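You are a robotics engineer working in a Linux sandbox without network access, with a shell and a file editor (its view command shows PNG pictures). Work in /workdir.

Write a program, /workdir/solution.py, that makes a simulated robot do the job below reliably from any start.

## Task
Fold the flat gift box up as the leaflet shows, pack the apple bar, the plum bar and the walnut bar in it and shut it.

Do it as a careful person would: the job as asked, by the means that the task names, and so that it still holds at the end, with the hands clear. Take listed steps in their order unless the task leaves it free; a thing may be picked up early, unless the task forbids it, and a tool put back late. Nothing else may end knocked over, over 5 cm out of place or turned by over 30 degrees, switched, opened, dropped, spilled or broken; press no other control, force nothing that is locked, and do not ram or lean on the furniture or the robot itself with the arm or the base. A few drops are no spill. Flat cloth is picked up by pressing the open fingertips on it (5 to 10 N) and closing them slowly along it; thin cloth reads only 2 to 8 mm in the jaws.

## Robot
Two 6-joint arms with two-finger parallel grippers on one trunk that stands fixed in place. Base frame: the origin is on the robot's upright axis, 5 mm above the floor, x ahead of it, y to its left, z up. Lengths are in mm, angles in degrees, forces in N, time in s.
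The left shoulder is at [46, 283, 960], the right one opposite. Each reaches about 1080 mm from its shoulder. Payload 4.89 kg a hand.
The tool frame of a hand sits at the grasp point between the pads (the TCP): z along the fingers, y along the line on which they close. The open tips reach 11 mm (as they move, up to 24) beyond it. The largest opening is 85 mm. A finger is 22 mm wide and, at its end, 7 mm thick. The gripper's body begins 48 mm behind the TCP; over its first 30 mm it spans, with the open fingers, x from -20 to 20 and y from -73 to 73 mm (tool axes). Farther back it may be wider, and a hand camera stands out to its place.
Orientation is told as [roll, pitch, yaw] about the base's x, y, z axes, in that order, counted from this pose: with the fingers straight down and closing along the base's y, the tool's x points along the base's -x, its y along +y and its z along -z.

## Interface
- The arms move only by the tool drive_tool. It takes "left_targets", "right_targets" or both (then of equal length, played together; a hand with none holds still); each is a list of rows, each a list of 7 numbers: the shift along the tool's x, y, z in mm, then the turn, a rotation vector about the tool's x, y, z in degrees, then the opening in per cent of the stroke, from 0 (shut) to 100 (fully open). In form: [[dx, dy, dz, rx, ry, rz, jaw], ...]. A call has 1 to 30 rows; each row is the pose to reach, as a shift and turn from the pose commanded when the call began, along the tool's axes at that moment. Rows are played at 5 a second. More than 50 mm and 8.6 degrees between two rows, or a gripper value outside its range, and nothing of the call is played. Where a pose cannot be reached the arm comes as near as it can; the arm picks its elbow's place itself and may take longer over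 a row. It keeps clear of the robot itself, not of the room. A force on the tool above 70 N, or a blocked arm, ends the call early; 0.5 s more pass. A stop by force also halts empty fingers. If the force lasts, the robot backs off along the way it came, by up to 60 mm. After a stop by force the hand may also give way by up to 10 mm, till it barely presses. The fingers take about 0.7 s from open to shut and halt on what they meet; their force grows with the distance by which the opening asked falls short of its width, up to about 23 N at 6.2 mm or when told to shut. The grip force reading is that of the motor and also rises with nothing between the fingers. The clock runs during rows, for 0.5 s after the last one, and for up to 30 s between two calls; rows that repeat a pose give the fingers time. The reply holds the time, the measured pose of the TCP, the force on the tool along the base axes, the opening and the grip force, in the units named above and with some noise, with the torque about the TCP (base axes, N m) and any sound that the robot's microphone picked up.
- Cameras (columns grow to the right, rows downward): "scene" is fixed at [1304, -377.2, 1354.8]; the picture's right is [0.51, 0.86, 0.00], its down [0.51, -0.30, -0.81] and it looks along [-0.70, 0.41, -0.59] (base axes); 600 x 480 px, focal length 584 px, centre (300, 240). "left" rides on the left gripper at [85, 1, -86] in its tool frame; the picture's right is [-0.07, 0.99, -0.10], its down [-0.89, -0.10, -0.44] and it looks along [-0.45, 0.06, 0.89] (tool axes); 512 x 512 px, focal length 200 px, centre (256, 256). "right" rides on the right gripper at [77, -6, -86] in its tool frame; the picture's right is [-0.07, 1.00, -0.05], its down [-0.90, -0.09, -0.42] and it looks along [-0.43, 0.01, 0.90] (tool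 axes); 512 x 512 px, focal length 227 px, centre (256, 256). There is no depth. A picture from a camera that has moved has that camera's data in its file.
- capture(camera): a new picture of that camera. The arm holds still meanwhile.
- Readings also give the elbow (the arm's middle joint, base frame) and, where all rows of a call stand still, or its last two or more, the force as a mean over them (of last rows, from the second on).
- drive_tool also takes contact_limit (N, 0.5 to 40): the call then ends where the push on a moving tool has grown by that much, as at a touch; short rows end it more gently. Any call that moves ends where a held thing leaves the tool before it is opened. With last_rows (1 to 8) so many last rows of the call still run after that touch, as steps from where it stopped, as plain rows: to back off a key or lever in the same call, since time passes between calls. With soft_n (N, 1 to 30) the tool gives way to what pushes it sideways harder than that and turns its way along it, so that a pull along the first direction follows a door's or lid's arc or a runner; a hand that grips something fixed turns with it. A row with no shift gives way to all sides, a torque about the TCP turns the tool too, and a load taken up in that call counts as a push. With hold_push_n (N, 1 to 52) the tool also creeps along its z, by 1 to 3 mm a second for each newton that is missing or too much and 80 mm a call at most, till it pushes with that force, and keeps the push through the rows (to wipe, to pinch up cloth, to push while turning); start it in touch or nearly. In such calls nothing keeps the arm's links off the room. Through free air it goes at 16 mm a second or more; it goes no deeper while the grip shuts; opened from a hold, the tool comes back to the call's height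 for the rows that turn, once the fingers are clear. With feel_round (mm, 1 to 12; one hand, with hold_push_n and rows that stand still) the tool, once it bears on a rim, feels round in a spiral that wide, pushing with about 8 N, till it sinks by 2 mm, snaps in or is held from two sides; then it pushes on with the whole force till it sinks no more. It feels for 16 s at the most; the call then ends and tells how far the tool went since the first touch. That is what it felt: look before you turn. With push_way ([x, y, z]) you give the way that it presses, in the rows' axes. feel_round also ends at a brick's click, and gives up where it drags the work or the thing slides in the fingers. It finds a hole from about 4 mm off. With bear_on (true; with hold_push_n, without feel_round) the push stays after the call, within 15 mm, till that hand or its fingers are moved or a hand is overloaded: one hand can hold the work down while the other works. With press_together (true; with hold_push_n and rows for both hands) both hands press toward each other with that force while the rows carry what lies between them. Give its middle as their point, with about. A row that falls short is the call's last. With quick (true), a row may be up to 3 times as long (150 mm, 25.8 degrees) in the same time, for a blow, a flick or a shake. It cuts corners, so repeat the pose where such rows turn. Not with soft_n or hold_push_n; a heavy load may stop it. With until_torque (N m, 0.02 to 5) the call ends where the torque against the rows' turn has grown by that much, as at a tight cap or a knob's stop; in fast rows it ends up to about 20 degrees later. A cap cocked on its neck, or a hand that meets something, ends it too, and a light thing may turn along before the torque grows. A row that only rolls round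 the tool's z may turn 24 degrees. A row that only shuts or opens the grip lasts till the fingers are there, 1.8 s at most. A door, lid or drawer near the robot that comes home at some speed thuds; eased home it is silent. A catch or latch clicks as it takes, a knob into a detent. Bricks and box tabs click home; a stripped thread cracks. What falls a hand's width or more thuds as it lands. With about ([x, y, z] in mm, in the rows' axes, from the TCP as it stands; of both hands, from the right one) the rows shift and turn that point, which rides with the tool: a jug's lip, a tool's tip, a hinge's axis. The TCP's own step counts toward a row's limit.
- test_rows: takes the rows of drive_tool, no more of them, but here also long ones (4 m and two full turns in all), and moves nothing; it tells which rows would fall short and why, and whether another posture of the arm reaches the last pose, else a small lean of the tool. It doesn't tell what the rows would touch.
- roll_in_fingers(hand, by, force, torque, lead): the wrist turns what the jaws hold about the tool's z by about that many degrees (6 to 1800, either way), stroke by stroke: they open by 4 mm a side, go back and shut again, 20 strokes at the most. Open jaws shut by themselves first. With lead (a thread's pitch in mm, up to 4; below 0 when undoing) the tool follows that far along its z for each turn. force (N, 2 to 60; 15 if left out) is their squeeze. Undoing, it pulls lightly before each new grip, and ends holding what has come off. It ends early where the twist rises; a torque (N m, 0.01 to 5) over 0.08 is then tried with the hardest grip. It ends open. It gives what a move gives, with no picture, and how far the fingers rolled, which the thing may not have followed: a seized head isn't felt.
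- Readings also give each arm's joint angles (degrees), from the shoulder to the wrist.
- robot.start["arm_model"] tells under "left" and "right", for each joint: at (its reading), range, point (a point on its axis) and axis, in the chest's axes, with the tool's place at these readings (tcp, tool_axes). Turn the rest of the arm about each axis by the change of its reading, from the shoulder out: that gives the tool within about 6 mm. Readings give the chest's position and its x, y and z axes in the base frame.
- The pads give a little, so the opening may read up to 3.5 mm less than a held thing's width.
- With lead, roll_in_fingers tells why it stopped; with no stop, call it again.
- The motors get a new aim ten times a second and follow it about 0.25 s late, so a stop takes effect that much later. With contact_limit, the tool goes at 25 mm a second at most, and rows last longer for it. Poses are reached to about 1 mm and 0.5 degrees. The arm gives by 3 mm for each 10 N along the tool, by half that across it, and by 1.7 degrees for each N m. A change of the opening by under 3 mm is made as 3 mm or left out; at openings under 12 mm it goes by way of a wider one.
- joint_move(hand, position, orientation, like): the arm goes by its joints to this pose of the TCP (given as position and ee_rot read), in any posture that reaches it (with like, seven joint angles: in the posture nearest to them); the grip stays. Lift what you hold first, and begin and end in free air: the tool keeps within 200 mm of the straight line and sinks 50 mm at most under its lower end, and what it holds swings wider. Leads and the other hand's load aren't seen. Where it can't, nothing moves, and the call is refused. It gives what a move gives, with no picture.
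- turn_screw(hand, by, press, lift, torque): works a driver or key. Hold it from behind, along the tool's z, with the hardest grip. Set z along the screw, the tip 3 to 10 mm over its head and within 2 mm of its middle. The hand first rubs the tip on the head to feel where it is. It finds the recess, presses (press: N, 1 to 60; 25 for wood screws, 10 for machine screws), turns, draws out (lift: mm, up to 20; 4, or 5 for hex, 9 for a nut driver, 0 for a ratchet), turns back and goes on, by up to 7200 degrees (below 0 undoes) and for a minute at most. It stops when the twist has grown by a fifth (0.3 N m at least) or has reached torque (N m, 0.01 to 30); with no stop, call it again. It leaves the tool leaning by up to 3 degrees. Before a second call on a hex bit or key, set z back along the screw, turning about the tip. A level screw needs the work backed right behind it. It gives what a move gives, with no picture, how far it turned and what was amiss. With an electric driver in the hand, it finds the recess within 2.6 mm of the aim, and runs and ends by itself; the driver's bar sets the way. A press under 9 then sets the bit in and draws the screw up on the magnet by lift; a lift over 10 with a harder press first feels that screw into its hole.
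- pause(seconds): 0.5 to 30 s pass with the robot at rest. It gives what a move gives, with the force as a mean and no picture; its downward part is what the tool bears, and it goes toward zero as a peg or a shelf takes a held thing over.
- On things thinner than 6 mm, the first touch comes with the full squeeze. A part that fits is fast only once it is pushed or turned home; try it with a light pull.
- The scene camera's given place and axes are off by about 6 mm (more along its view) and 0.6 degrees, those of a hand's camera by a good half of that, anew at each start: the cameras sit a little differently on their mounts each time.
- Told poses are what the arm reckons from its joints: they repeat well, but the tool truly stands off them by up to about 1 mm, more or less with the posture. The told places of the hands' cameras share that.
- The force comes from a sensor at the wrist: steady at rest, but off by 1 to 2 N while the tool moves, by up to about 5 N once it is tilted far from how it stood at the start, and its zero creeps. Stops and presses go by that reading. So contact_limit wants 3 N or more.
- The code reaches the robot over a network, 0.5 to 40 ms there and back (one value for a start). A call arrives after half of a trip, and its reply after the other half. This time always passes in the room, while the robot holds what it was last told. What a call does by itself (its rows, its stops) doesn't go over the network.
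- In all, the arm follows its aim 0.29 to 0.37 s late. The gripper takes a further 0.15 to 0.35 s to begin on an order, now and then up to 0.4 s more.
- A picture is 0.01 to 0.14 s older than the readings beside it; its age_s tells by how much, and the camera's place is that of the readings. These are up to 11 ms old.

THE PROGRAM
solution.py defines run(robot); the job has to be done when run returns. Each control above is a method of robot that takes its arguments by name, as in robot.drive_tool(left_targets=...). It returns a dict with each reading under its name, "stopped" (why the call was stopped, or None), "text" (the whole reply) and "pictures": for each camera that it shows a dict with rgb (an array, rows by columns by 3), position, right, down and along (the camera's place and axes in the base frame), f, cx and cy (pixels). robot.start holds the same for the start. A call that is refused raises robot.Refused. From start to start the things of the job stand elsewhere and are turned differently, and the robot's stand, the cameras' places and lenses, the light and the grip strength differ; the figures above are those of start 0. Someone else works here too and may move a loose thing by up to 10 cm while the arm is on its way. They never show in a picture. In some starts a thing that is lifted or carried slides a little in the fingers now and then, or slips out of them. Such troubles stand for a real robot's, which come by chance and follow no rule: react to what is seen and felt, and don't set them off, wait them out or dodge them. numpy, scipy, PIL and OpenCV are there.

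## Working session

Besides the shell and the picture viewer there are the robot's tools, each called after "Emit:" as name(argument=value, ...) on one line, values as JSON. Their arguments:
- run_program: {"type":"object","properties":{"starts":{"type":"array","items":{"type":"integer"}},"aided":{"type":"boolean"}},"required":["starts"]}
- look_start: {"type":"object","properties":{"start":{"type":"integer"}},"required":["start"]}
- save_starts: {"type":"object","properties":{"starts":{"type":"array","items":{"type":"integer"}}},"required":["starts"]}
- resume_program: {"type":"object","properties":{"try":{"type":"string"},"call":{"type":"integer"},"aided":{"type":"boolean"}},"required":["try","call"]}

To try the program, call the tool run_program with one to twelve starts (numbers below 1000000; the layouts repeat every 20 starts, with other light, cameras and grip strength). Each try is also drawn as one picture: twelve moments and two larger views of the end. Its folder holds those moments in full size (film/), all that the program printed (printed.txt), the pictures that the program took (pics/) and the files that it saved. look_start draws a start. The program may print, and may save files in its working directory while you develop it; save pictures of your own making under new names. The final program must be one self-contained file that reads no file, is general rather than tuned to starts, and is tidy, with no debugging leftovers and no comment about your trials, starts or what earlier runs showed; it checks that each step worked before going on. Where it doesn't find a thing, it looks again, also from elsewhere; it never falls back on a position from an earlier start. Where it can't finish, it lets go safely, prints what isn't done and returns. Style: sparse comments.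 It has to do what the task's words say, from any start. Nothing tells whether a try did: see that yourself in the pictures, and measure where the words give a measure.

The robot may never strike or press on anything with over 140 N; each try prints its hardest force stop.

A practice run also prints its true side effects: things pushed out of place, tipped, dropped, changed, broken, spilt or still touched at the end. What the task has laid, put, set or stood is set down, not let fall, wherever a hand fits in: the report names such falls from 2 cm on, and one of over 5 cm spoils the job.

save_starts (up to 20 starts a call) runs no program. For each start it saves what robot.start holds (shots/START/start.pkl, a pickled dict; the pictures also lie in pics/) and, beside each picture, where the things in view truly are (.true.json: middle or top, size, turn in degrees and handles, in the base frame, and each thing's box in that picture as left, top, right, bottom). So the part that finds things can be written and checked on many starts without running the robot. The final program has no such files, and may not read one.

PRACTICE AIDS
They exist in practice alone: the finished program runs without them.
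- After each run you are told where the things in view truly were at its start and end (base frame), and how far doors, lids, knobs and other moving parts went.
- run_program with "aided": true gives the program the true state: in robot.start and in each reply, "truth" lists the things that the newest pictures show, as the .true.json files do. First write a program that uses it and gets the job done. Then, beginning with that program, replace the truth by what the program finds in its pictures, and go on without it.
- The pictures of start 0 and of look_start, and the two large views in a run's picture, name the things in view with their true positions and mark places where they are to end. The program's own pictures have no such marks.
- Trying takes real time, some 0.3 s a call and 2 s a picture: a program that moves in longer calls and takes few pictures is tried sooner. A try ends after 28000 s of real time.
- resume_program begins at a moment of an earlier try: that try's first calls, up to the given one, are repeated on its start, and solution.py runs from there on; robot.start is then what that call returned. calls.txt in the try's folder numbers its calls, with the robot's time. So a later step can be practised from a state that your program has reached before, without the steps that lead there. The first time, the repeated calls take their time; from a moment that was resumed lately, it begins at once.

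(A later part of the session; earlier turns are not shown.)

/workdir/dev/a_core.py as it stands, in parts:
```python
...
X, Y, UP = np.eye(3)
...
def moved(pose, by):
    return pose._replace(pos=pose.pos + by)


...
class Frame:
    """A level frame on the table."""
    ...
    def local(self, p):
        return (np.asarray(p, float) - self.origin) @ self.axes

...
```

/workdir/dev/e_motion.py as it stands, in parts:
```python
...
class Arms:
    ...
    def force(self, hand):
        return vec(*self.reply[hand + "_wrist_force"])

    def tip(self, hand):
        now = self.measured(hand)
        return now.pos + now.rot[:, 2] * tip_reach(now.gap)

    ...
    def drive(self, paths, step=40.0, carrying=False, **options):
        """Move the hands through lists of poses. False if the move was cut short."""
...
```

```bash
cd /workdir/dev; cat c_vision.py; ls ../runs | tail -14
```

```text
# ---------------------------------------------------------------- vision

WARM, GREEN, LIGHT = range(3)
BAR_LENGTH, BAR_WIDTH, BAR_HEIGHT = 101.0, 34.5, 17.0
BAR_HUES = {"apple": (32, 95), "plum": (-135, -70), "walnut": (-18, 22)}
Bar = namedtuple("Bar", "frame length width")


def is_card(warm, green, *_):
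    return (np.abs(warm) < 0.16) & (np.abs(green) < 0.12)


def is_table(warm, green, light, table):
    return (np.abs(warm / table[WARM] - 1.05) < 0.25) & (np.abs(green - table[GREEN]) < 0.1) & (light < table[LIGHT] + 0.25)


def is_paper(warm, green, light, table):
    return (np.abs(warm / table[WARM] - 0.5) < 0.3) & (np.abs(green) < 0.13) & (light > table[LIGHT] / 3)


class View:
    """A picture as warmth, greenness and lightness, with the camera that took it."""

    def __init__(self, camera, picture, error):
        self.camera = camera
        red, green, blue = np.moveaxis(np.log(cv2.GaussianBlur(np.float32(picture["rgb"]), (0, 0), 0.7) + 8), 2, 0)
        self.tones = np.dstack([red - blue, green - (red + blue) / 2, (red + green + blue) / 3])
        self.focal, self.middle = picture["f"], vec(picture["cx"], picture["cy"])
        self.told = vec(*picture["position"]), np.column_stack([picture[k] for k in ("right", "down", "along")])
        self.correct(error)

    def correct(self, error):
        eye, axes = self.told
        self.eye = eye + axes @ error[:3]
        self.axes = axes @ Rotation.from_rotvec(error[3:], degrees=True).as_matrix()

    def project(self, points):
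        p = (points - self.eye) @ self.axes
        return np.where(p[..., 2:] > 20, self.middle + self.focal * p[..., :2] / np.maximum(p[..., 2:], 20), -1e4)

    def rays(self, pixels):
        return (pixels - self.middle) / self.focal @ self.axes[:, :2].T + self.axes[:, 2]

    def sample(self, pixels):
        """Tones at these pixels; NaN outside the picture."""
        grid = np.float32(pixels - 0.5).reshape(len(pixels), -1, 2)
        tones = cv2.remap(self.tones, grid, None, cv2.INTER_LINEAR, borderValue=(np.nan,) * 3)
        return tones.reshape(*pixels.shape[:-1], 3)

    def at(self, points):
        return self.sample(self.project(points))


class Grid:
    """A level square of cells, rows along x and columns along y."""

    def __init__(self, middle, half, step):
        self.corner, self.step = vec(*middle) - (half, half, 0), step
        self.points = self.corner + np.moveaxis(np.mgrid[0:2 * half + 0.1:step, 0:2 * half + 0.1:step, 0:1], 0, -1)[:, :, 0]

    def cells(self, points):
        return np.clip(np.rint((points - self.corner)[..., :2] / self.step), 0, len(self.points) - 1).astype(np.int32)

    def read(self, image, points):
        cells = self.cells(points)
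        return image[cells[..., 0], cells[..., 1]]

    def cover(self, polygons):
        mask = np.zeros(self.points.shape[:2], np.uint8)
        for polygon in polygons:
            cv2.fillConvexPoly(mask, cv2.convexHull(self.cells(polygon)[:, ::-1].copy()), 1)
        return mask > 0

    def depth(self, mask):
        """Distance from the mask's border, positive inside."""
        inside, outside = (cv2.distanceTransform(np.uint8(m), cv2.DIST_L2, 5) for m in (mask, ~mask))
        return np.clip(inside - outside, -250, 250) * self.step

    def match(self, image, half, stencil, yaws):
        """The frame at which stencil(grid, frame) gathers the most of the image, and how much."""
        patch, best = Grid((0, 0, 0), half, self.step), (None, -np.inf)
        for yaw in yaws:
            scores = cv2.filter2D(np.float32(image), -1, np.float32(stencil(patch, Frame((0, 0, 0), yaw))),
                                  borderType=cv2.BORDER_CONSTANT)
            if scores.max() > best[1]:
                best = Frame(self.points.reshape(-1, 3)[scores.argmax()], yaw), scores.max()
        return best


def rectangle(x0, x1, y0, y1, z=0.0):
    return np.array([(x0, y0, z), (x1, y0, z), (x1, y1, z), (x0, y1, z)])


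def contrast(inside, outside):
    return inside / inside.sum() - outside / outside.sum()


def blend(layers):
    """Mean of the layers where they are known, else zero."""
    layers = np.array(layers, float)
    return np.nansum(layers, 0) / np.maximum(np.isfinite(layers).sum(0), 1)


def outline_marks(view, box, slabs, reach):
    """Points on the box's silhouette, their outward normals in the picture, and where the picture has the edge."""
    points, ahead = [], []
    for slab in slabs.values():
        flat, ways = along_outline(slab.outline, 7)
        for w in (0, CARD) if slab.sure else ():
            points.append(on_slab(slab, flat, w))
            ahead.append(on_slab(slab, flat + ways, w))
    points, ahead = np.vstack(points), np.vstack(ahead)
    pixels = view.project(box.world(points))
    normals = (view.project(box.world(ahead)) - pixels)[:, ::-1] * (1, -1)
    normals /= np.linalg.norm(normals, axis=1, keepdims=True) + 1e-9
    probes = pixels[:, None] + normals[:, None] * vec(-6, -3, -0.15, 0.15, 3, 6)[:, None]
    card = strikes(slabs, box.local(view.eye), view.rays(probes) @ box.axes)
    sense = card[:, :3].sum(1) - card[:, 3:].sum(1)
    keep = np.abs(sense) == 3
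    points, pixels, normals = points[keep], pixels[keep], (normals * sense[:, None] / 3)[keep]
    if not keep.any():
        return points, normals, pixels

    steps = np.arange(-40, 40.1, 0.5)
    tones = view.sample(pixels[:, None] + normals[:, None] * steps[:, None])
    kernel = np.float32([[0, 0, 1, 1, 1, 1, 0.6] + [0] * 8]) / 4.6
    inner, outer = cv2.filter2D(tones, -1, kernel), cv2.filter2D(tones, -1, kernel[:, ::-1].copy())
    bright = np.nanpercentile(np.r_[inner[:, len(steps) // 2, LIGHT], 0], 80)
    lit = (inner[..., LIGHT] > bright - 0.6) & (outer[..., LIGHT] > bright - 0.7)
    span = np.maximum(reach * view.focal / np.linalg.norm(box.world(points) - view.eye, axis=1), 2.5)[:, None]
    drop = np.where(lit & (np.abs(steps) <= span), (inner - outer)[..., WARM], 0)
    peak = (drop * (1 - 0.25 * np.abs(steps) / span)).argmax(1)
    height = drop[np.arange(len(drop)), peak, None]
    weight = np.maximum(drop - 0.6 * height, 0) * (np.abs(steps - steps[peak, None]) < 3) + 1e-12
    offset = np.where(height[:, 0] > 0.14, weight @ steps / weight.sum(1), np.nan)
    seen = lit[:, len(steps) // 2]
    return points[seen], normals[seen], (pixels + normals * offset[:, None])[seen]


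def misses(view, box, marks):
    points, normals, edges = marks
    return ((view.project(box.world(points)) - edges) * normals).sum(1)


class Eyes:
    def __init__(self, robot):
        self.robot = robot
        self.errors = {camera: np.zeros(6) for camera in ("scene", "left", "right")}
        self.card, self.table = {}, {}

    def view(self, camera, picture=None):
        picture = picture or self.robot.capture(camera=camera)["pictures"][camera]
        return View(camera, picture, self.errors[camera])

    def search(self, views, slabs, middle, half):
        """The box's rough place near a point of the table, from its outline against the cooler table."""
        grid, layers = Grid(middle, half, 5), []
        for view in views:
            tones = view.at(grid.points)
            warm = np.where(tones[..., LIGHT] > np.percentile(view.tones[..., LIGHT], 75) - 0.6, tones[..., WARM], np.nan)
            warm -= np.nanpercentile(np.r_[warm.ravel(), 0], 15)
            layers.append(np.interp(warm, [0, 0.35, 0.65, 0.9], [-1, 1, 1, -1]))

        def stencil(patch, frame):
            inside = patch.cover(frame.world(on_slab(s, s.outline)) for s in slabs.values())
            return contrast(inside, ~inside & (patch.depth(inside) > -22))

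        return grid.match(blend(layers), 380, stencil, range(0, 360, 3))[0]

    def fit(self, views, box, slabs, reaches, height_doubt=0.01, calibrate=False):
        """Lay the box's silhouette on the pictures' edges; if asked, also find how the cameras sit."""
        cameras = sorted({v.camera for v in views}) if calibrate else []
        doubts = np.concatenate([(30, 30, height_doubt, 10)] + [
            vec(3, 3, 4, 0.35, 0.35, 0.35) * (2 if c == "scene" else 1) for c in cameras])
        state = np.concatenate([np.zeros(4)] + [self.errors[c] for c in cameras])

        def apply(x):
            self.errors.update(zip(cameras, x[4:].reshape(-1, 6).copy()))
            for view in views:
                view.correct(self.errors[view.camera])
            return Frame(box.origin + x[:3], box.yaw + x[3])

        def residuals(x, marks, scale):
            frame = apply(x)
            miss = np.nan_to_num(np.concatenate([misses(v, frame, m) for v, m in zip(views, marks)]))
            return np.r_[np.sign(miss) * np.sqrt(np.log1p((miss / scale) ** 2)), x / doubts]

        for reach in reaches:
            frame = apply(state)
            marks = [outline_marks(v, frame, slabs, reach) for v in views]
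            state = least_squares(residuals, state, x_scale=doubts, args=(marks, max(1, reach / 4)), max_nfev=15).x
        return apply(state)

    def agreement(self, views, box, slabs):
        """The share of the silhouette that the pictures bear out, in the direction where it is least."""
        shares = np.zeros((2, 2))
        for view in views:
            marks = outline_marks(view, box, slabs, 4)
            miss = np.nan_to_num(misses(view, box, marks), nan=99)
            pixels = view.project(box.world(marks[0]))
            for share, way in zip(shares, (X, Y)):
                slope = np.abs(((view.project(box.world(marks[0] + way)) - pixels) * marks[1]).sum(1))
                share += slope @ (np.abs(miss) < 2), slope.sum()
        return (shares[:, 0] / (shares[:, 1] + 2)).min()

    def learn_tones(self, views, box):
        """Note the tones of the flat card and of the table in each camera: colours are judged against them."""
        grid = Grid(box.origin, 400, 5)
        depth = grid.depth(grid.cover(box.world(on_slab(s, s.outline)) for s in folded({}).values()))
        for camera in {v.camera for v in views}:
            card, table = (np.vstack([v.at(grid.points[where]) for v in views if v.camera == camera])
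                           for where in (depth > 8, (depth < -10) & (depth > -45)))
            card, table = (tones[np.isfinite(tones[:, WARM])] for tones in (card, table))
            if len(card) > 400:
                card = np.median(card[card[:, WARM] > np.percentile(card[:, WARM], 80) - 0.1], 0)
                table = table[(table[:, LIGHT] > card[LIGHT] - 0.75) & (table[:, WARM] < card[WARM] - 0.2)]
                if len(table) > 100:
                    self.card[camera], self.table[camera] = card, np.median(table, 0) - card

    def share(self, views, points, test):
        """In what share of the views that see each point its tones, less the card's, pass the test."""
        votes = [np.full(points.shape[:-1], np.nan)]
        for view in views:
            if view.camera in self.card:
                tones = np.moveaxis(view.at(points) - self.card[view.camera], -1, 0)
                votes.append(np.where(tones[LIGHT] > -0.8, test(*tones, self.table[view.camera]), np.nan))
        return blend(votes)

    def shows(self, views, box, folds, name, otherwise):
        """How much of a panel is seen where it would be with other crease angles."""
        slabs, seen, card = folded(folds), 3, 0
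        points = face_points(folded({**folds, **otherwise})[name])
        for view in views:
            eye = box.local(view.eye)
            apart = ~strikes(slabs, eye, points - eye)
            seen += self.share([view], box.world(points), lambda *_: True) @ apart
            card += self.share([view], box.world(points), is_card) @ apart
        return card / seen

    def find_table(self, views, box):
        """A function that tells how far points lie inside the table's edge."""
        grid = Grid(box.origin, 700, 5)
        bare = grid.depth(self.share(views, grid.points, is_table) > 0.6) > 8
        _, parts = cv2.connectedComponents(np.uint8(bare), connectivity=4)
        near = parts[grid.cover([box.world(rectangle(-170, 170, -220, 370))]) & bare]
        cells = np.isin(parts, np.flatnonzero(np.bincount(near) > 30))
        inside = grid.depth(grid.cover([np.vstack([grid.points[cells], box.origin])])) + 20
        return lambda points: grid.read(inside, points)

    def find_leaflet(self, views, box):
        """The middle of the leaflet's foot, y toward its back; None if there is none."""
        grid = Grid(box.origin, 700, 5)
        paper = self.share(views, grid.points, is_paper)

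        def stencil(patch, frame):
            def strip(half, y0, y1):
                return patch.cover([frame.world(rectangle(-half, half, y0, y1))])

            foot = strip(LEAFLET_HALF, 3, 20)
            return (2 * contrast(foot, strip(LEAFLET_HALF, -25, -3))
                    + contrast(foot & ~strip(LEAFLET_HALF - 50, 0, 25), strip(LEAFLET_HALF + 50, 3, 20) & ~foot))

        leaflet, score = grid.match(paper - self.share(views, grid.points, is_table), 270, stencil, range(0, 360, 2))
        return leaflet if score > 2.5 else None

    def bar_maps(self, views, name, box, slabs, grid):
        """Where the views show a bar's colour, and where the table or the box."""
        def tinted(warm, green, light, table):
            tint = warm - table[WARM] / 2 + 1j * (green + 0.02)
            return (np.abs(tint) > 0.13) & (np.digitize(np.angle(tint, deg=True), BAR_HUES[name]) == 1)

        def shadow(view, slab):
            rays = box.world(on_slab(slab, slab.outline)) - view.eye
            return view.eye + rays * (grid.corner[2] - view.eye[2]) / rays[:, 2:]

        coloured, ground, seen = np.zeros((3, *grid.points.shape[:2]))
        for view in views:
            on_box = grid.depth(grid.cover(shadow(view, slab) for slab in slabs.values())) > -7
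            card = self.share([view], grid.points, lambda warm, green, *_: (warm < 0.2) & (np.abs(green) < 0.12)) * on_box
            coloured += self.share([view], grid.points, tinted) * (1 - card)
            ground += np.maximum(self.share([view], grid.points, is_table), card)
            seen += self.share([view], grid.points, lambda *_: True)
        return coloured / np.maximum(seen, 1), ground / np.maximum(seen, 1)

    def find_bar(self, views, name, box, slabs, middle, half, allowed):
        """The bar of this name within so many mm of a point on the table, or None."""
        def stencil(patch, frame):
            along, across, _ = np.moveaxis(np.abs(frame.local(patch.points)), -1, 0)
            ends = (along > 28) & (along < BAR_LENGTH / 2 - 2) & (across < BAR_WIDTH / 2 - 2)
            label = (along < 20) & (across < 9)
            return contrast(ends, (along < 75) & (across < 42) & ((along > 62) | (across > 28))) - label / label.sum() / 2

        grid = Grid(middle + UP * BAR_HEIGHT, half, 3)
        coloured, ground = self.bar_maps(views, name, box, slabs, grid)
        frame, score = grid.match(coloured * allowed(grid.points) - ground / 2, 90, stencil, range(0, 180, 6))
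        if score < 0.7:
            return None
        grid = Grid(frame.origin, 80, 1)
        coloured, _ = self.bar_maps(views, name, box, slabs, grid)
        mask = (coloured > 0.45) & allowed(grid.points) & grid.cover([frame.world(rectangle(-66, 66, -27, 27))])
        mask = cv2.morphologyEx(np.uint8(mask), cv2.MORPH_OPEN, np.ones((5, 5), np.uint8))
        if mask.sum() < 300:
            return None
        centre, sides, yaw = cv2.minAreaRect(np.float32(grid.points[mask > 0][:, :2]))
        return Bar(Frame((*centre, middle[2]), yaw + 90 * (sides[0] < sides[1])), max(sides), min(sides))


028_start2
028_start5
029_start0
030_start19
031_start10
031_start13
031_start15
031_start2
031_start3
031_start4
031_start5
031_start6
031_start7
031_start8
```

```bash
cd /workdir; grep -n "STEP" runs/031_start2/log.txt; dev/lg $(grep -n "STEP 3" runs/031_start2/log.txt | cut -d: -f1) 031_start2 | head -70; ls runs/031_start2 runs/031_start2/pics | tail -50
```

```text
1:STEP 0 0 finding the box
35:STEP 1 24 folding the sides and ears
158:STEP 2 123 locking the front wall
207:STEP 3 164 packing the apple bar
12:31:26
runs/031_start2
STEP 3 164 packing the apple bar
165 park 276s l(629,251,316) F(-0,0,0) |
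166 hover 280s r(219,175,90) F(-1,-0,0) g75 |
167 hover cap right |
   spot_bar apple 34x27 (-1,38,-86)
168 hover 287s r(235,151,90) F(-1,-0,0) g75 |
169 hover 289s r(238,144,91) F(-1,0,0) g75 |
170 hover cap right |
   spot_bar apple 98x34 (-1,-0,-0)
171 hover 296s r(228,172,90) F(-0,-0,-0) g75 |
172 hover 298s r(226,179,91) F(-0,-0,0) g75 |
173 hover cap right |
   spot_bar apple 33x28 (0,38,-89)
174 hover 306s r(236,152,90) F(-1,0,0) g75 |
175 hover 308s r(238,145,90) F(-1,-0,0) g75 |
176 hover cap right |
   spot_bar apple 98x34 (-1,-0,-0)
177 hover 315s r(228,173,90) F(-0,-0,0) g75 |
178 hover 317s r(226,179,90) F(-0,0,0) g75 |
179 hover cap right |
   spot_bar apple 34x27 (-1,38,-87)
FAILED the apple bar is not to be seen
180 lift_off 319s l(629,250,316) F(-0,0,0) g20 |
181 lift_off 320s l(629,250,316) F(-0,-0,0) g20 |
182 lift_off 321s r(226,179,90) F(-0,0,-0) g75 |
183 lift_off 322s r(226,180,206) F(-0,0,0) g75 |
184 park 328s r(-246,160,316) F(-0,0,0) |
185 run cap scene |
186 run cap right |
END LS=89 LBE=92 LFE=90 RS=90 RBE=87 RFE=90 IW=93 WT=87 FW=90 BW=-0
084_right.json
084_right.png
089_left.json
089_left.png
090_right.json
090_right.png
099_left.json
099_left.png
100_right.json
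100_right.png
112_left.json
112_left.png
129_left.json
129_left.png
130_right.json
130_right.png
136_left.json
136_left.png
137_right.json
137_right.png
165_left.json
165_left.png
166_right.json
166_right.png
167_left.json
167_left.png
168_right.json
168_right.png
169_scene.json
169_scene.png
193_left.json
193_left.png
194_right.json
194_right.png
195_scene.json
195_scene.png
198_right.json
198_right.png
202_right.json
202_right.png
205_right.json
205_right.png
209_right.json
209_right.png
212_right.json
212_right.png
219_scene.json
219_scene.png
220_right.json
220_right.png
```

```bash
cd /workdir; dev/lg $(grep -n "STEP 2" runs/031_start5/log.txt | cut -d: -f1) 031_start5 | head -30; grep -n "best_place" runs/031_start5/log.txt; echo; dev/lg $(grep -n "STEP 8" runs/031_start6/log.txt | cut -d: -f1) 031_start6 | head -40;  grep -n "best_place" runs/031_start6/log.txt
```

```text
12:31:26
runs/031_start5
STEP 2 112 locking the front wall
113 pry 187s r(-0,-197,39) F(0,0,-0) |
114 pry 188s r(0,-197,2) F(-0,0,0) |
115 pry 189s r(-0,-197,0) F(-1,-0,5) |
116 pry 190s r(0,-192,0) F(0,0,0) | stops so far: 1, the hardest at 70 N stopped in row 4 (right hand): the force on the tool passed its limit at 70 N (the readings are from after the stop)
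FAILED the right hand was held up
117 lift_off 191s l(-23,37,7) F(-0,0,3) g20 | stops so far: 1, the hardest at 70 N
118 lift_off 193s l(-23,36,201) F(0,0,-2) g20 | stops so far: 1, the hardest at 70 N
119 lift_off 194s r(0,-192,1) F(0,-1,2) g20 | B(1,12,2,-0d) stops so far: 1, the hardest at 70 N
120 lift_off 196s r(0,-191,199) F(0,-0,-0) g20 | stops so far: 1, the hardest at 70 N
121 park 201s l(-720,-91,319) F(0,0,-0) | stops so far: 1, the hardest at 70 N
122 park 204s r(152,-201,320) F(0,-0,-0) | stops so far: 1, the hardest at 70 N
123 run cap scene |
124 run cap right |
END RS=90 RBE=92 RFE=88 LS=86 LFE=89 LBE=85
38:   best_place (160.0,-40.0,0.0) 0 right

12:31:26
runs/031_start6
STEP 8 264 shutting the lid
265 tuck_wings 433s r(-44,-84,67) F(0,-1,-0) |
266 tuck_wings 435s r(-135,-83,85) F(0,-0,-1) |
267 tuck_wings 438s r(-142,37,168) F(0,-0,-1) g50 | BW=90
268 track cap left |
269 track cap right |
   agreement 0.81
   track 1.5 err(0'5,-0'7,0'6,-0'3)
270 tuck_wings 439s r(-86,17,157) F(0,0,-0) g50 |
271 tuck_wings 441s l(56,18,157) F(7,-0,0) g51 r(-56,17,156) F(-5,-0,-0) g51 | B(3,-3,2,1d) a(2,-46,12,-178d) p(2,-10,12,-178d) w(2,42,12,180d) LW=95 RW=106
272 tuck_wings 444s l(54,-13,123) F(7,-0,0) g51 r(-53,-13,124) F(-4,-0,-0) g51 | LW=97 LID=50
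273 tuck_wings 446s l(52,-31,81) F(7,-0,-1) g51 r(-52,-32,81) F(-3,-0,1) g51 | B(2,-1,2,1d) LID=71
274 tuck_wings 447s l(71,-30,81) F(2,-0,-0) g50 r(-71,-31,81) F(0,-0,-0) g50 | RW=88 LW=88
275 tuck_flap 448s r(-71,-31,126) F(0,-0,-1) g50 |
276 tuck_flap 452s r(-19,-74,138) F(0,-0,-0) g53 |
277 track cap left |
278 track cap right |
279 track cap scene |
   agreement 0.33
280 track cap left |
281 track cap right |
282 track cap scene |
   agreement 0.31
   agreement 0.68
   agreement 0.68
   track 361.5 err(-0'4,-0'3,0'6,-179'6)
283 tuck_flap 458s r(-19,-72,93) F(0,1,-1) g53 | B(-0,-0,2,-180d)
284 tuck_flap 461s l(-30,61,116) F(-2,0,-1) g29 | left hand out of reach, approached as far as the arm can: row 10 (row 10: joint 3 at its end (1 is at the shoulder); short by 5.0 mm and 5.0 degrees)
FAILED row 1 steps farther than a row can; nothing moved
285 lift_off 462s l(-30,61,116) F(-2,0,-1) g20 |
286 lift_off 463s l(-33,61,121) F(-1,0,-1) g20 | left hand out of reach, approached as far as the arm can: row 1 (row 1: joint 3 at its end (1 is at the shoulder); short by 31.0 mm and 0.0 degrees)
287 lift_off 464s r(-18,-72,93) F(0,0,-1) g53 |
288 lift_off 466s r(-19,-72,215) F(0,0,-1) g53 |
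289 park 467s l(-33,60,141) F(-2,-0,-2) g20 | left hand out of reach, approached as far as the arm can: row 1 (row 1: joint 3 at its end (1 is at the shoulder); short by 11.0 mm and 0.0 degrees)
290 park 469s l(-152,-110,207) F(-2,0,-1) g11 | stops so far: 1, the hardest at 98 N stopped in row 8 (right hand): the force on the tool passed its limit at 98 N (the readings are from after the stop
291 park 473s r(430,-86,330) F(-0,0,-1) | stops so far: 1, the hardest at 98 N
292 run cap scene |
293 run cap right |
37:   best_place (-20.0,20.0,0.0) 0 right
243:   best_place (0.0,0.0,0.0) 0 left
```

```bash
cd /workdir; cat dev/mont.py; rm -f /tmp/m.png; python3 - <<'E'
from PIL import Image
a=[Image.open(f'/workdir/runs/031_start2/pics/{n}_right.png') for n in ('198','202')]
m=Image.new('RGB',(1024,512)); m.paste(a[0],(0,0)); m.paste(a[1],(512,0)); m.save('/tmp/m.png')
E
ls runs/031_start6/pics | tail -24; head -40 runs/031_start2/log.txt | tail -8 | cut -c1-200
```

```text
import sys, glob
from PIL import Image, ImageDraw
# usage: mont.py out cols scale files...
out, cols, sc = sys.argv[1], int(sys.argv[2]), float(sys.argv[3])
fs = sys.argv[4:]
ims = []
for f in fs:
    im = Image.open(f).convert('RGB')
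    if 'left' in f or 'right' in f: im = im.rotate(180)
    im = im.resize((int(im.width*sc), int(im.height*sc)), Image.LANCZOS)
    ImageDraw.Draw(im).text((3,3), f.split('/')[-1], fill=(255,255,0))
    ims.append(im)
w = max(i.width for i in ims); h = max(i.height for i in ims)
M = Image.new('RGB', (w*cols, h*((len(ims)+cols-1)//cols)))
for k, im in enumerate(ims): M.paste(im, (k%cols*w, k//cols*h))
M.save(out)
289_left.json
289_left.png
290_right.json
290_right.png
307_left.json
307_left.png
308_right.json
308_right.png
317_left.json
317_left.png
318_right.json
318_right.png
319_scene.json
319_scene.png
320_left.json
320_left.png
321_right.json
321_right.png
322_scene.json
322_scene.png
333_scene.json
333_scene.png
334_right.json
334_right.png
   spot_bar walnut 105x43 (-1.6,-6.6,-0.2)
   survey err(0'7,0'7,0'5,-0'1){'scene': [-2.8, -1.1, 0.7, 0.4, -0.1, -0.7], 'left': [2.5, -0.5, 0.9, -0.5, 0.3, 0.4], 'right': [-2.7, 1.5, -3.7, -0.0, 0.2, -0.1]}
STEP 1 24 folding the sides and ears
   best_place (-20.0,-20.0,0.0) 0 right
25 hold 34s r(-135.3,-0.4,95.4) F(-0.0,0.3,0.0) |
26 hold 36s l(14.6,-0.3,79.9) F(-0.1,1.3,0.9) g45 |
27 track cap left |
28 track cap right |
```

View /tmp/m.png

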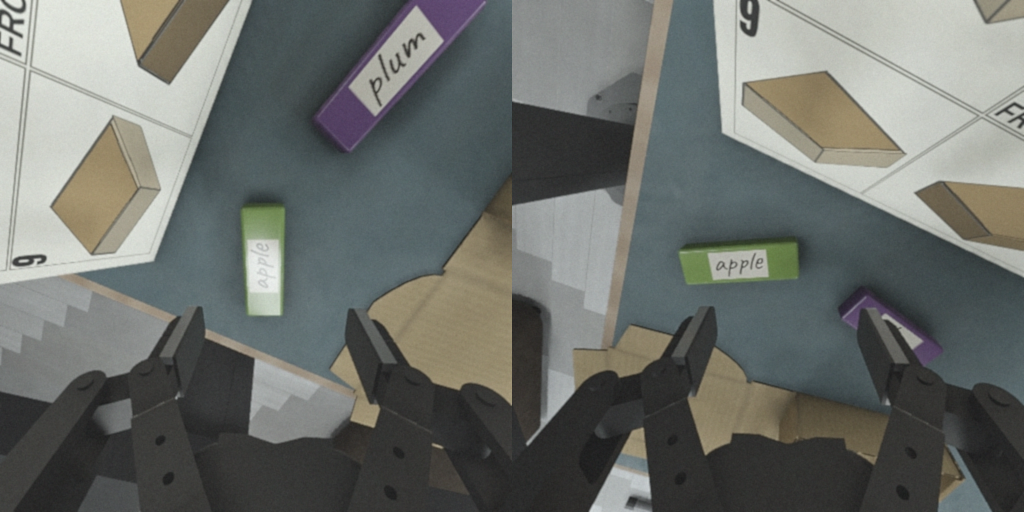

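```bash
cd /workdir; ls runs/031_start5/film; dev/lg 36 031_start5 | head -20; dev/lg 120 031_start5 | head -32; grep -n "hold\|let_go" runs/031_start5/log.txt | tail -12 | cut -c1-200; rm -f /tmp/m.png; python3 dev/mont.py /tmp/m.png 3 0.8 $(ls runs/031_start5/film/* | tail -4 | head -3) runs/031_start6/pics/31[789]*.png
```

```text
00_0s.png
01_18s.png
02_29s.png
03_45s.png
04_57s.png
05_79s.png
06_91s.png
07_113s.png
08_137s.png
09_163s.png
10_184s.png
11_204s.png
12:31:52
runs/031_start5
   survey err(0'6,0'2,1'0,-0'1){'scene': [-1, -2, -2, 0, 0, -0.0], 'left': [1, -2, 6, -0, 0, -0.4], 'right': [-3, -0, 0, -0, 0, -0.3]}
STEP 1 26 folding the sides and ears
   best_place (160,-40,0) 0 right
29 track cap left |
30 track cap right |
   agreement 0.92
   track 1.1 err(-0'1,0'7,1'0,-0'2)
35 track cap left |
36 track cap right |
   agreement 0.91
   track 0.3 err(-0'1,0'4,1'0,-0'2)
37 fold_sides 45s l(51,148,7) F(-2,-3,8) g46 | B(63,120,2,-3d) w(-144,306,9,-150d)
41 track cap left |
42 track cap right |
   agreement 0.05
43 track cap left |
44 track cap right |
45 track cap scene |
12:31:52
runs/031_start5
89 fold_ears 139s l(-51,-104,74) F(0,0,-0) | LFE=89
90 fold_ears 141s l(-122,0,31) F(0,0,-0) |
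91 fold_ears 143s l(-145,-0,75) F(-0,0,-0) | LS=86
95 track cap left |
96 track cap right |
   agreement 0.81
   track 3.4 err(-0'1,0'8,1'0,-0'4)
101 track cap left |
102 track cap right |
   agreement 0.69
   track 1.1 err(0'0,1'0,1'0,-0'3)
103 fold_ears 159s r(123,104,26) F(-0,-0,0) |
104 fold_ears 163s r(57,47,26) F(-0,0,0) | RBE=162 RS=83
105 fold_ears 166s l(-24,36,6) F(-2,-2,28) g22 r(57,47,26) F(-0,0,-0) |
106 fold_ears 168s r(49,101,75) F(0,0,-0) | RBE=92
107 fold_ears 171s r(124,-103,26) F(0,-0,0) |
108 fold_ears 174s r(52,-51,26) F(0,-0,0) | RFE=154
109 fold_ears 178s l(-23,36,6) F(-1,-1,28) g22 r(52,-51,26) F(-0,-0,-0) |
110 fold_ears 180s r(50,-104,75) F(-0,0,0) | RFE=88
111 fold_ears 182s r(122,0,32) F(0,0,-0) |
112 fold_ears 184s r(144,-0,75) F(-0,-0,-0) | RS=90
STEP 2 112 locking the front wall
113 pry 187s r(-0,-197,39) F(0,0,-0) |
114 pry 188s r(0,-197,2) F(-0,0,0) |
115 pry 189s r(-0,-197,0) F(-1,-0,5) |
116 pry 190s r(0,-192,0) F(0,0,0) | stops so far: 1, the hardest at 70 N stopped in row 4 (right hand): the force on the tool passed its limit at 70 N (the readings are from after the stop)
FAILED the right hand was held up
117 lift_off 191s l(-23,37,7) F(-0,0,3) g20 | stops so far: 1, the hardest at 70 N
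118 lift_off 193s l(-23,36,201) F(0,0,-2) g20 | stops so far: 1, the hardest at 70 N
119 lift_off 194s r(0,-192,1) F(0,-1,2) g20 | B(1,12,2,-0d) stops so far: 1, the hardest at 70 N
90:64 hold 85s l(-135.0,0.1,95.1) F(-0.4,1.0,-0.4) |
91:65 hold 87s r(15.0,0.7,79.4) F(1.1,0.4,-0.7) g45 |
96:68 hold 89s r(15.2,0.8,11.1) F(0.4,0.5,-0.5) g45 |
97:69 hold 91s r(15.0,1.2,8.2) F(-1.9,-1.8,24.7) g46 |
98:70 hold 92s r(14.9,1.5,8.1) F(-3.2,-3.9,35.7) g47 |
123:92 let_go 145s r(15.8,0.3,75.6) F(0.6,0.2,-0.5) g54 |
124:93 hold 147s r(135.4,36.2,95.7) F(-0.0,-0.8,0.4) |
125:94 hold 149s l(-25.3,35.5,79.0) F(0.3,0.4,-1.1) g20 |
130:97 hold 152s l(-25.2,36.1,9.9) F(0.0,0.1,-1.0) g20 | B(0,1,2,-0d)
131:98 hold 153s l(-25.2,36.4,7.3) F(-3.1,-3.4,16.5) g21 |
132:99 hold 155s l(-24.2,36.9,6.8) F(-2.0,-3.1,25.0) g25 | LBE=85
133:100 hold 156s l(-24.4,37.0,6.8) F(-4.0,-3.4,29.1) g22 |
```

View /tmp/m.png

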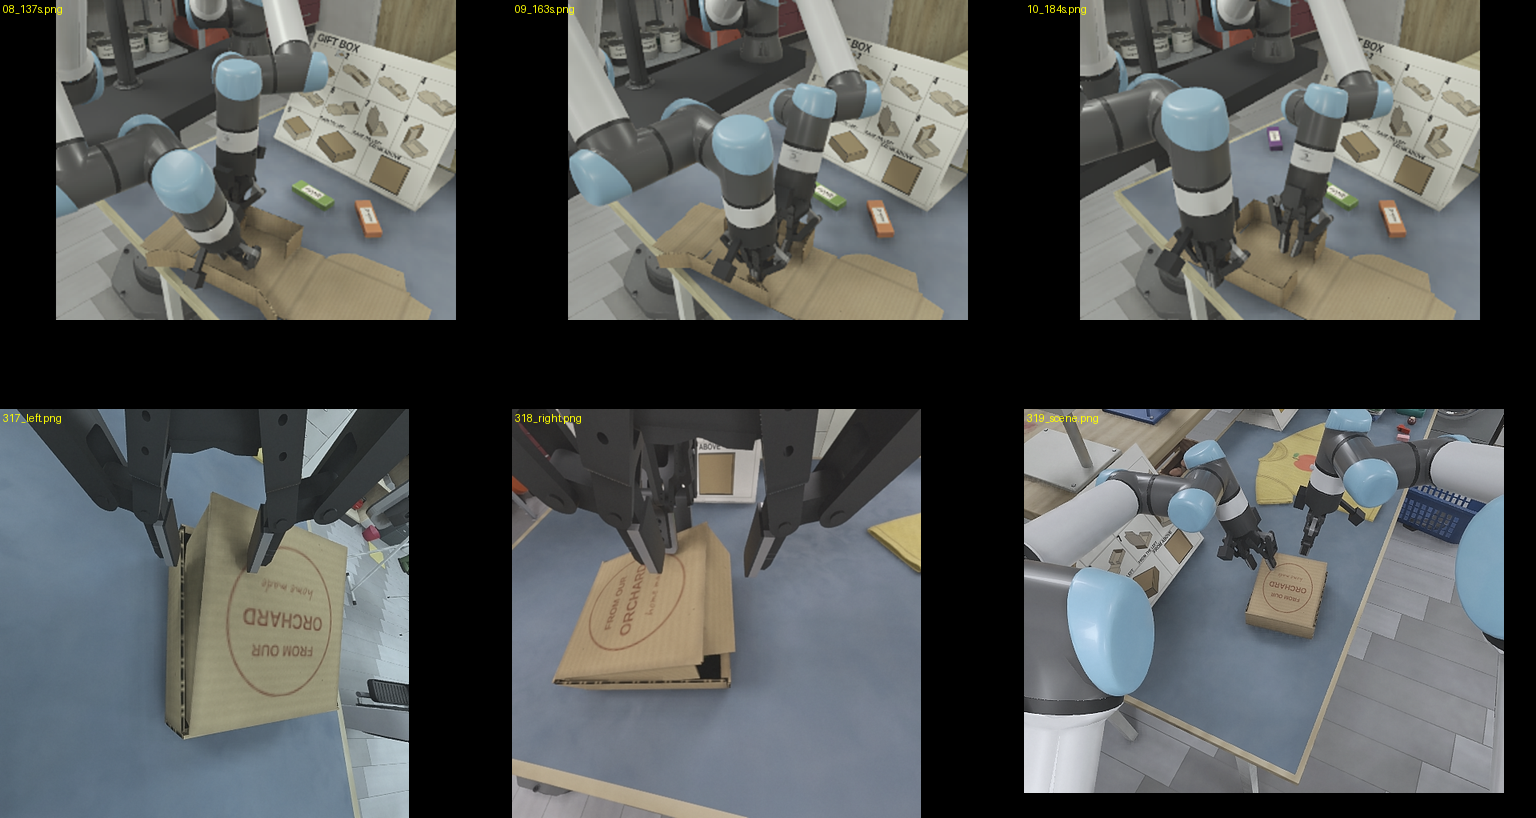

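```bash
cd /workdir; ls runs/031_start5/pics | tail -8; cat runs/031_start5/states.txt | tail -1 | cut -c1-200; tail -12 runs/031_start5/calls.txt | cut -c1-400; cat runs/031_start5/*.txt | grep -i "table\|stop" | tail -5 | cut -c1-300; rm -f /tmp/m.png; python3 dev/mont.py /tmp/m.png 2 1.2 $(ls runs/031_start5/pics/*.png | tail -4)
```

```text
123_left.json
123_left.png
124_right.json
124_right.png
149_scene.json
149_scene.png
150_right.json
150_right.png
(2, 112, {'box': ([611.0128267839173, -302.91876299450547, 744.8644150819844], 277.2639157756122), 'leaflet': ([614.9286723115533, 56.80303223433293, 747.4125238633901], 352.0), 'folds': {('side', 1):
113 186.7 s drive_tool
114 187.8 s drive_tool
115 188.9 s drive_tool
116 190.2 s drive_tool
117 191.2 s drive_tool
118 192.9 s drive_tool
119 194.4 s drive_tool
120 196.1 s drive_tool
121 200.8 s drive_tool
122 204.3 s drive_tool
123 204.4 s capture
124 204.4 s capture
121 park 201s l(-720.1,-91.2,319.1) F(0.1,0.9,-0.1) | stops so far: 1, the hardest at 70 N
122 park 204s r(152.4,-201.5,320.2) F(0.3,-0.0,-0.1) | stops so far: 1, the hardest at 70 N
(0, 0, {'box': ([650.0, -50.0, 740.0], 0.0), 'leaflet': None, 'folds': {}, 'bars': {}, 'packed': [], 'width': 34.5, 'errors': {'scene': [0.0, 0.0, 0.0, 0.0, 0.0, 0.0], 'left': [0.0, 0.0, 0.0, 0.0, 0.0, 0.0], 'right': [0.0, 0.0, 0.0, 0.0, 0.0, 0.0]}, 'card': {}, 'table': {}, 'lead': None, 'aim': {'le
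(1, 26, {'box': ([480.12081720725735, -258.4829100152852, 744.8734266178858], 279.9203943952403), 'leaflet': ([614.9286723115533, 56.80303223433293, 747.4125238633901], 352.0), 'folds': {}, 'bars': {'apple': (([617.5327758789062, -73.46690368652344, 744.8734266178858], 169.69515228271484), 104.37966
(2, 112, {'box': ([611.0128267839173, -302.91876299450547, 744.8644150819844], 277.2639157756122), 'leaflet': ([614.9286723115533, 56.80303223433293, 747.4125238633901], 352.0), 'folds': {('side', 1): 91.19999999999999, ('side', -1): 91.19999999999999, ('ear', -1, 1): 90, ('ear', -1, -1): 90, ('ear'
```

View /tmp/m.png

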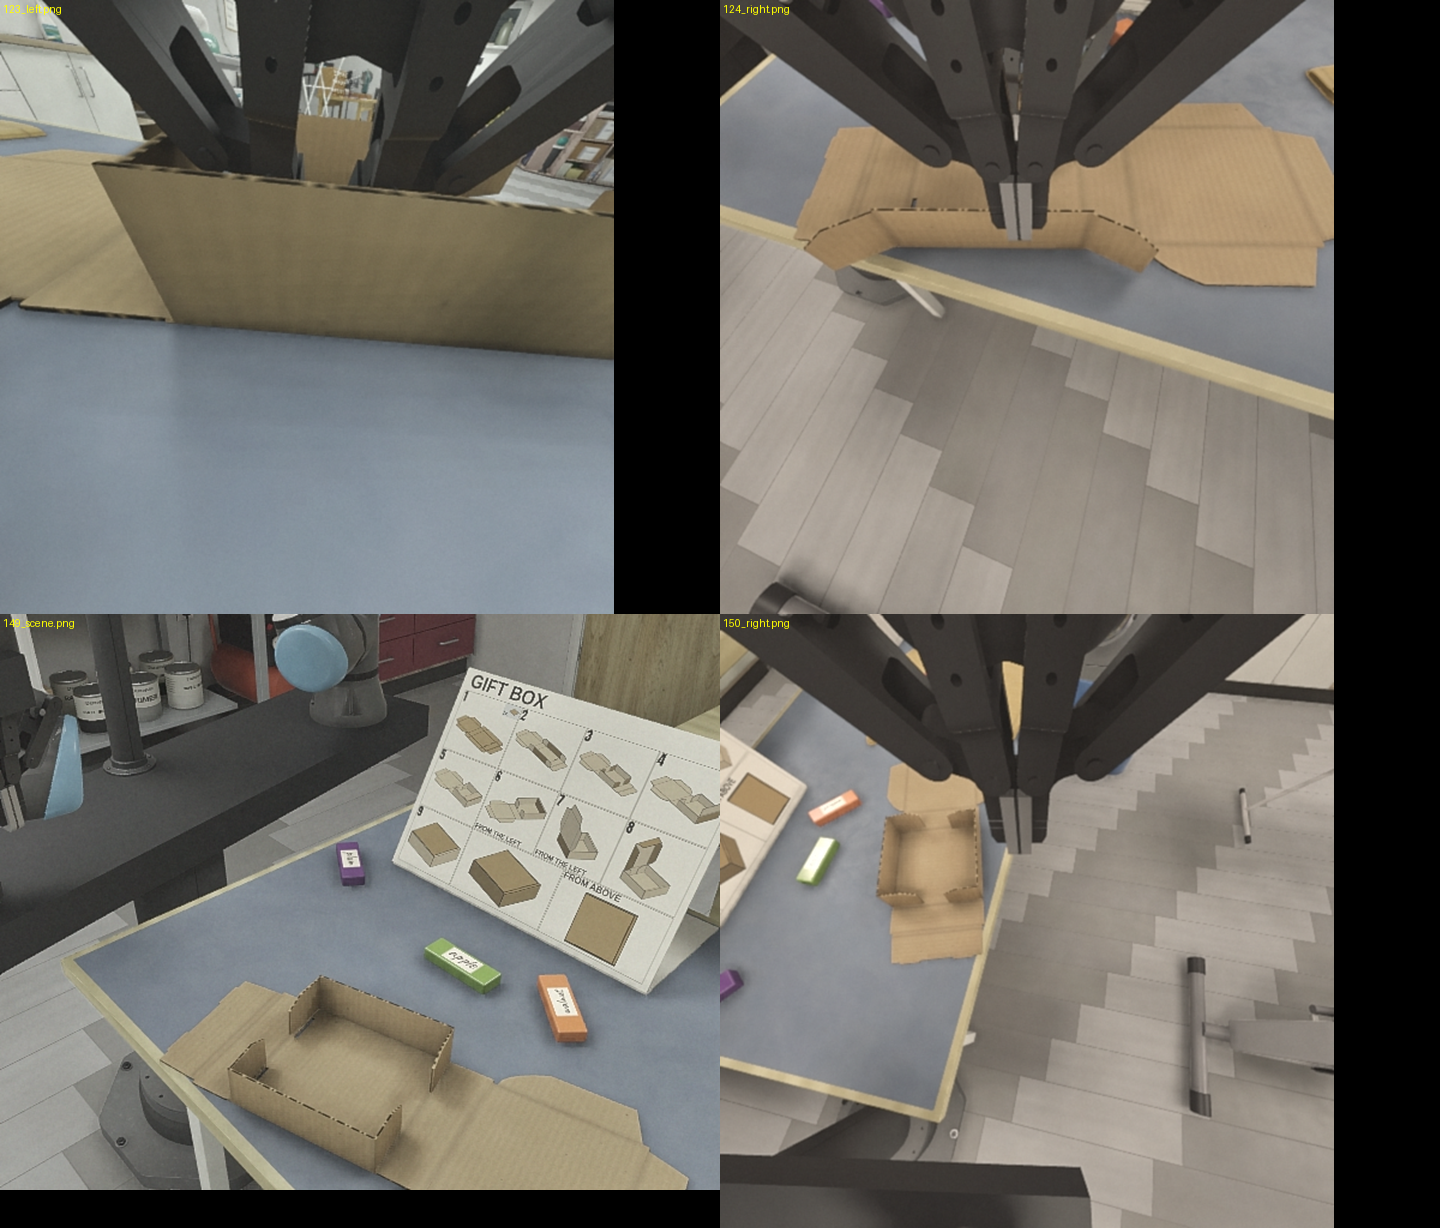

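```bash
cd /workdir/dev; cat a_core.py e_motion.py > ../solution.py; cat >> ../solution.py <<'E'
def run(robot):
    A=Arms(robot); B=Frame([611.0128267839173, -302.91876299450547, 744.8644150819844], 277.2639157756122)
    A.aim['right']=A.aim['right']._replace(gap=0)
    print(robot.start['right_joint angles'])
    for k in range(12):
        ok=A.drive({'right':[moved(A.aim['right'],B.axes[:,1]+UP*.08)]})
        print(k,ok,B.local(A.tip('right')).round(1),(A.force('right')@B.axes).round(1),A.reply['right_ft_torque'],(A.force('left')@B.axes).round(1),A.reply['right_finger_gap'])
        if not ok: print(A.reply['text']); break
E
```

```text
(no output)
```

Emit:
resume_program(try="031_start5", call=115, aided=true)

```text
start 5: the program ran to its end; ended at 200 s after 12 calls; force stops 0; side effects: orchard box is still touched; orchard box inner is still touched; picture: runs/032_start5/film.png
truly, at the start (base frame, mm): flat gift box middle [480.0, -259.0, 747.0], turned -80.0 degrees; apple bar middle [624.0, -68.0, 754.0], turned -10.0 degrees; flat gift box inside top [482.0, -259.0, 749.0], turned -80.0 degrees; plum bar middle [366.0, 36.0, 754.0], turned -46.0 degrees; walnut bar middle [751.0, -66.0, 754.0], turned 123.0 degrees; leaflet middle [630.0, 150.0, 878.0], turned -8.0 degrees; flat gift box right side middle [498.0, -363.0, 747.0], turned to 0.0 degrees (shut 90.0, open 0.0); flat gift box right back ear middle [607.0, -344.0, 747.0], turned to 0.0 degrees (shut 90.0, open 0.0); flat gift box right front ear middle [387.0, -382.0, 747.0], turned to -0.0 degrees (shut 90.0, open 0.0); flat gift box right lid wing middle [713.0, -316.0, 747.0], turned to 0.0 degrees (shut 90.0, open 0.0); flat gift box left back ear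 middle [571.0, -136.0, 747.0], turned to 0.0 degrees (shut 90.0, open 0.0); flat gift box back wall middle [590.0, -240.0, 747.0], turned to -0.0 degrees (shut 90.0, open 0.0); flat gift box left lid wing middle [681.0, -128.0, 747.0], turned to 0.0 degrees (shut 90.0, open 0.0); flat gift box left side middle [463.0, -155.0, 747.0], turned to 0.0 degrees (shut 90.0, open 0.0); flat gift box front wall middle [371.0, -278.0, 747.0], turned to -0.0 degrees (shut 90.0, open 0.0); flat gift box wall top middle [344.0, -282.0, 747.0], turned to -0.0 degrees (shut 90.0, open 0.0)
truly, at the end (base frame, mm): flat gift box middle [613.0, -303.0, 747.0], turned -83.0 degrees; apple bar middle [624.0, -68.0, 754.0], turned -10.0 degrees; flat gift box inside top [615.0, -303.0, 749.0], turned -83.0 degrees; plum bar middle [366.0, 36.0, 754.0], turned -46.0 degrees; walnut bar middle [756.0, -64.0, 754.0], turned 130.0 degrees; flat gift box inner wall middle [449.0, -323.0, 747.0], turned to -0.0 degrees (shut 90.0, open 0.0); flat gift box left back ear middle [691.0, -237.0, 773.0], turned to 85.1 degrees (shut 90.0, open 0.0); flat gift box wall top middle [476.0, -320.0, 747.0], turned to -0.0 degrees (shut 90.0, open 0.0); flat gift box left side middle [603.0, -221.0, 771.0], turned to 85.8 degrees (shut 90.0, open 0.0); flat gift box front wall middle [503.0, -317.0, 747.0], turned to 0.0 degrees (shut 90.0, open 0.0); flat gift box back wall middle [723.0, -290.0, 747.0], turned to 0.0 degrees (shut 90.0, open 0.0); flat gift box right back ear middle [701.0, -348.0, 771.0], turned to 92.5 degrees (shut 90.0, open 0.0); flat gift box right front ear middle [535.0, -365.0, 771.0], turned to 87.7 degrees (shut 90.0, open 0.0); flat gift box left front ear middle [523.0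, -260.0, 773.0], turned to 89.1 degrees (shut 90.0, open 0.0); flat gift box right side middle [623.0, -384.0, 771.0], turned to 90.2 degrees (shut 90.0, open 0.0); flat gift box lid middle [828.0, -277.0, 747.0], turned to -0.0 degrees (shut 90.0, open 0.0)
truly, parts that move: flat gift box right side turns from 90 (shut) to 0 (open) degrees: 0 at the start, 0 to 153.8 on the way, 90.2 at the end; flat gift box right back ear turns from 90 (shut) to 0 (open) degrees: 0 at the start, -55.6 to 161.8 on the way, 92.5 at the end; flat gift box right front ear turns from 90 (shut) to 0 (open) degrees: -0 at the start, -55.6 to 153.6 on the way, 87.7 at the end; flat gift box right lid wing turns from 90 (shut) to 0 (open) degrees: 0 at the start, 0 to 0 on the way, 0 at the end; flat gift box left back ear turns from 90 (shut) to 0 (open) degrees: 0 at the start, -41.9 to 165 on the way, 85.1 at the end; flat gift box back wall turns from 90 (shut) to 0 (open) degrees: -0 at the start, -0 to -0 on the way, 0 at the end; flat gift box left lid wing turns from 90 (shut) to 0 (open) degrees: 0 at the start, 0 to 0 on the way, 0 at the end; flat gift box left side turns from 90 (shut) to 0 (open) degrees: 0 at the start, 0 to 150.1 on the way, 85.8 at the end
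[-6.9, 12.7, 0.0, 145.1, 157.9, 89.9, -104.3]
0 True [  -0.5 -197.3    0.8] [-0.3 -3.4  5.5] [0.02, 0.03, -0.01] [-0.6 -1.4 28.3] 0.0
1 True [ 1.000e-01 -1.947e+02  7.000e-01] [-0.2 -2.9  8.2] [0.1, 0.01, 0.0] [ 0.4 -0.6 28. ] 0.0
2 True [   0.  -194.8    0.7] [ 0.9 -0.5  5.3] [0.08, -0.02, -0.01] [-0.4 -1.4 28.5] 0.0
3 True [ 1.000e-01 -1.945e+02  7.000e-01] [ 0.5 -3.8  5.7] [0.14, 0.03, 0.01] [-0.5 -1.3 28.6] 0.0
4 True [  -0.3 -192.9    0.8] [ 0.6 -1.7  5.9] [0.12, 0.0, -0.01] [-0.4 -1.7 28.6] 0.0
5 True [  -0.3 -192.7    0.8] [ 0.2 -3.9  6.5] [0.08, 0.07, 0.0] [-0.2 -1.6 28.3] 0.0
6 True [  -0.2 -191.4    0.8] [-0.3 -4.4  6.4] [0.12, 0.04, -0.01] [-0.3 -1.  28.4] 0.0
7 True [  -0.3 -191.2    0.9] [ 1.8 -5.4  3.9] [0.08, 0.06, -0.01] [-0.3 -1.  28.6] 0.0
8 True [  -0.3 -191.     0.9] [-0.8 -6.1  4.6] [0.03, 0.13, -0.01] [-0.2 -1.2 28.4] 0.0
9 True [  -0.3 -190.7    1. ] [ 1.3 -8.3  4.8] [0.08, 0.14, -0.01] [-0.1 -0.9 28.4] 0.0
10 True [  -0.3 -190.2    1. ] [  0.5 -12.1   6.2] [0.07, 0.16, -0.02] [-0.  -0.8 28.1] 0.0
11 True [  -0.2 -190.3    0.8] [  0.5 -12.6   6.4] [0.09, 0.22, -0.02] [-0.1 -0.4 28.2] 0.0
```

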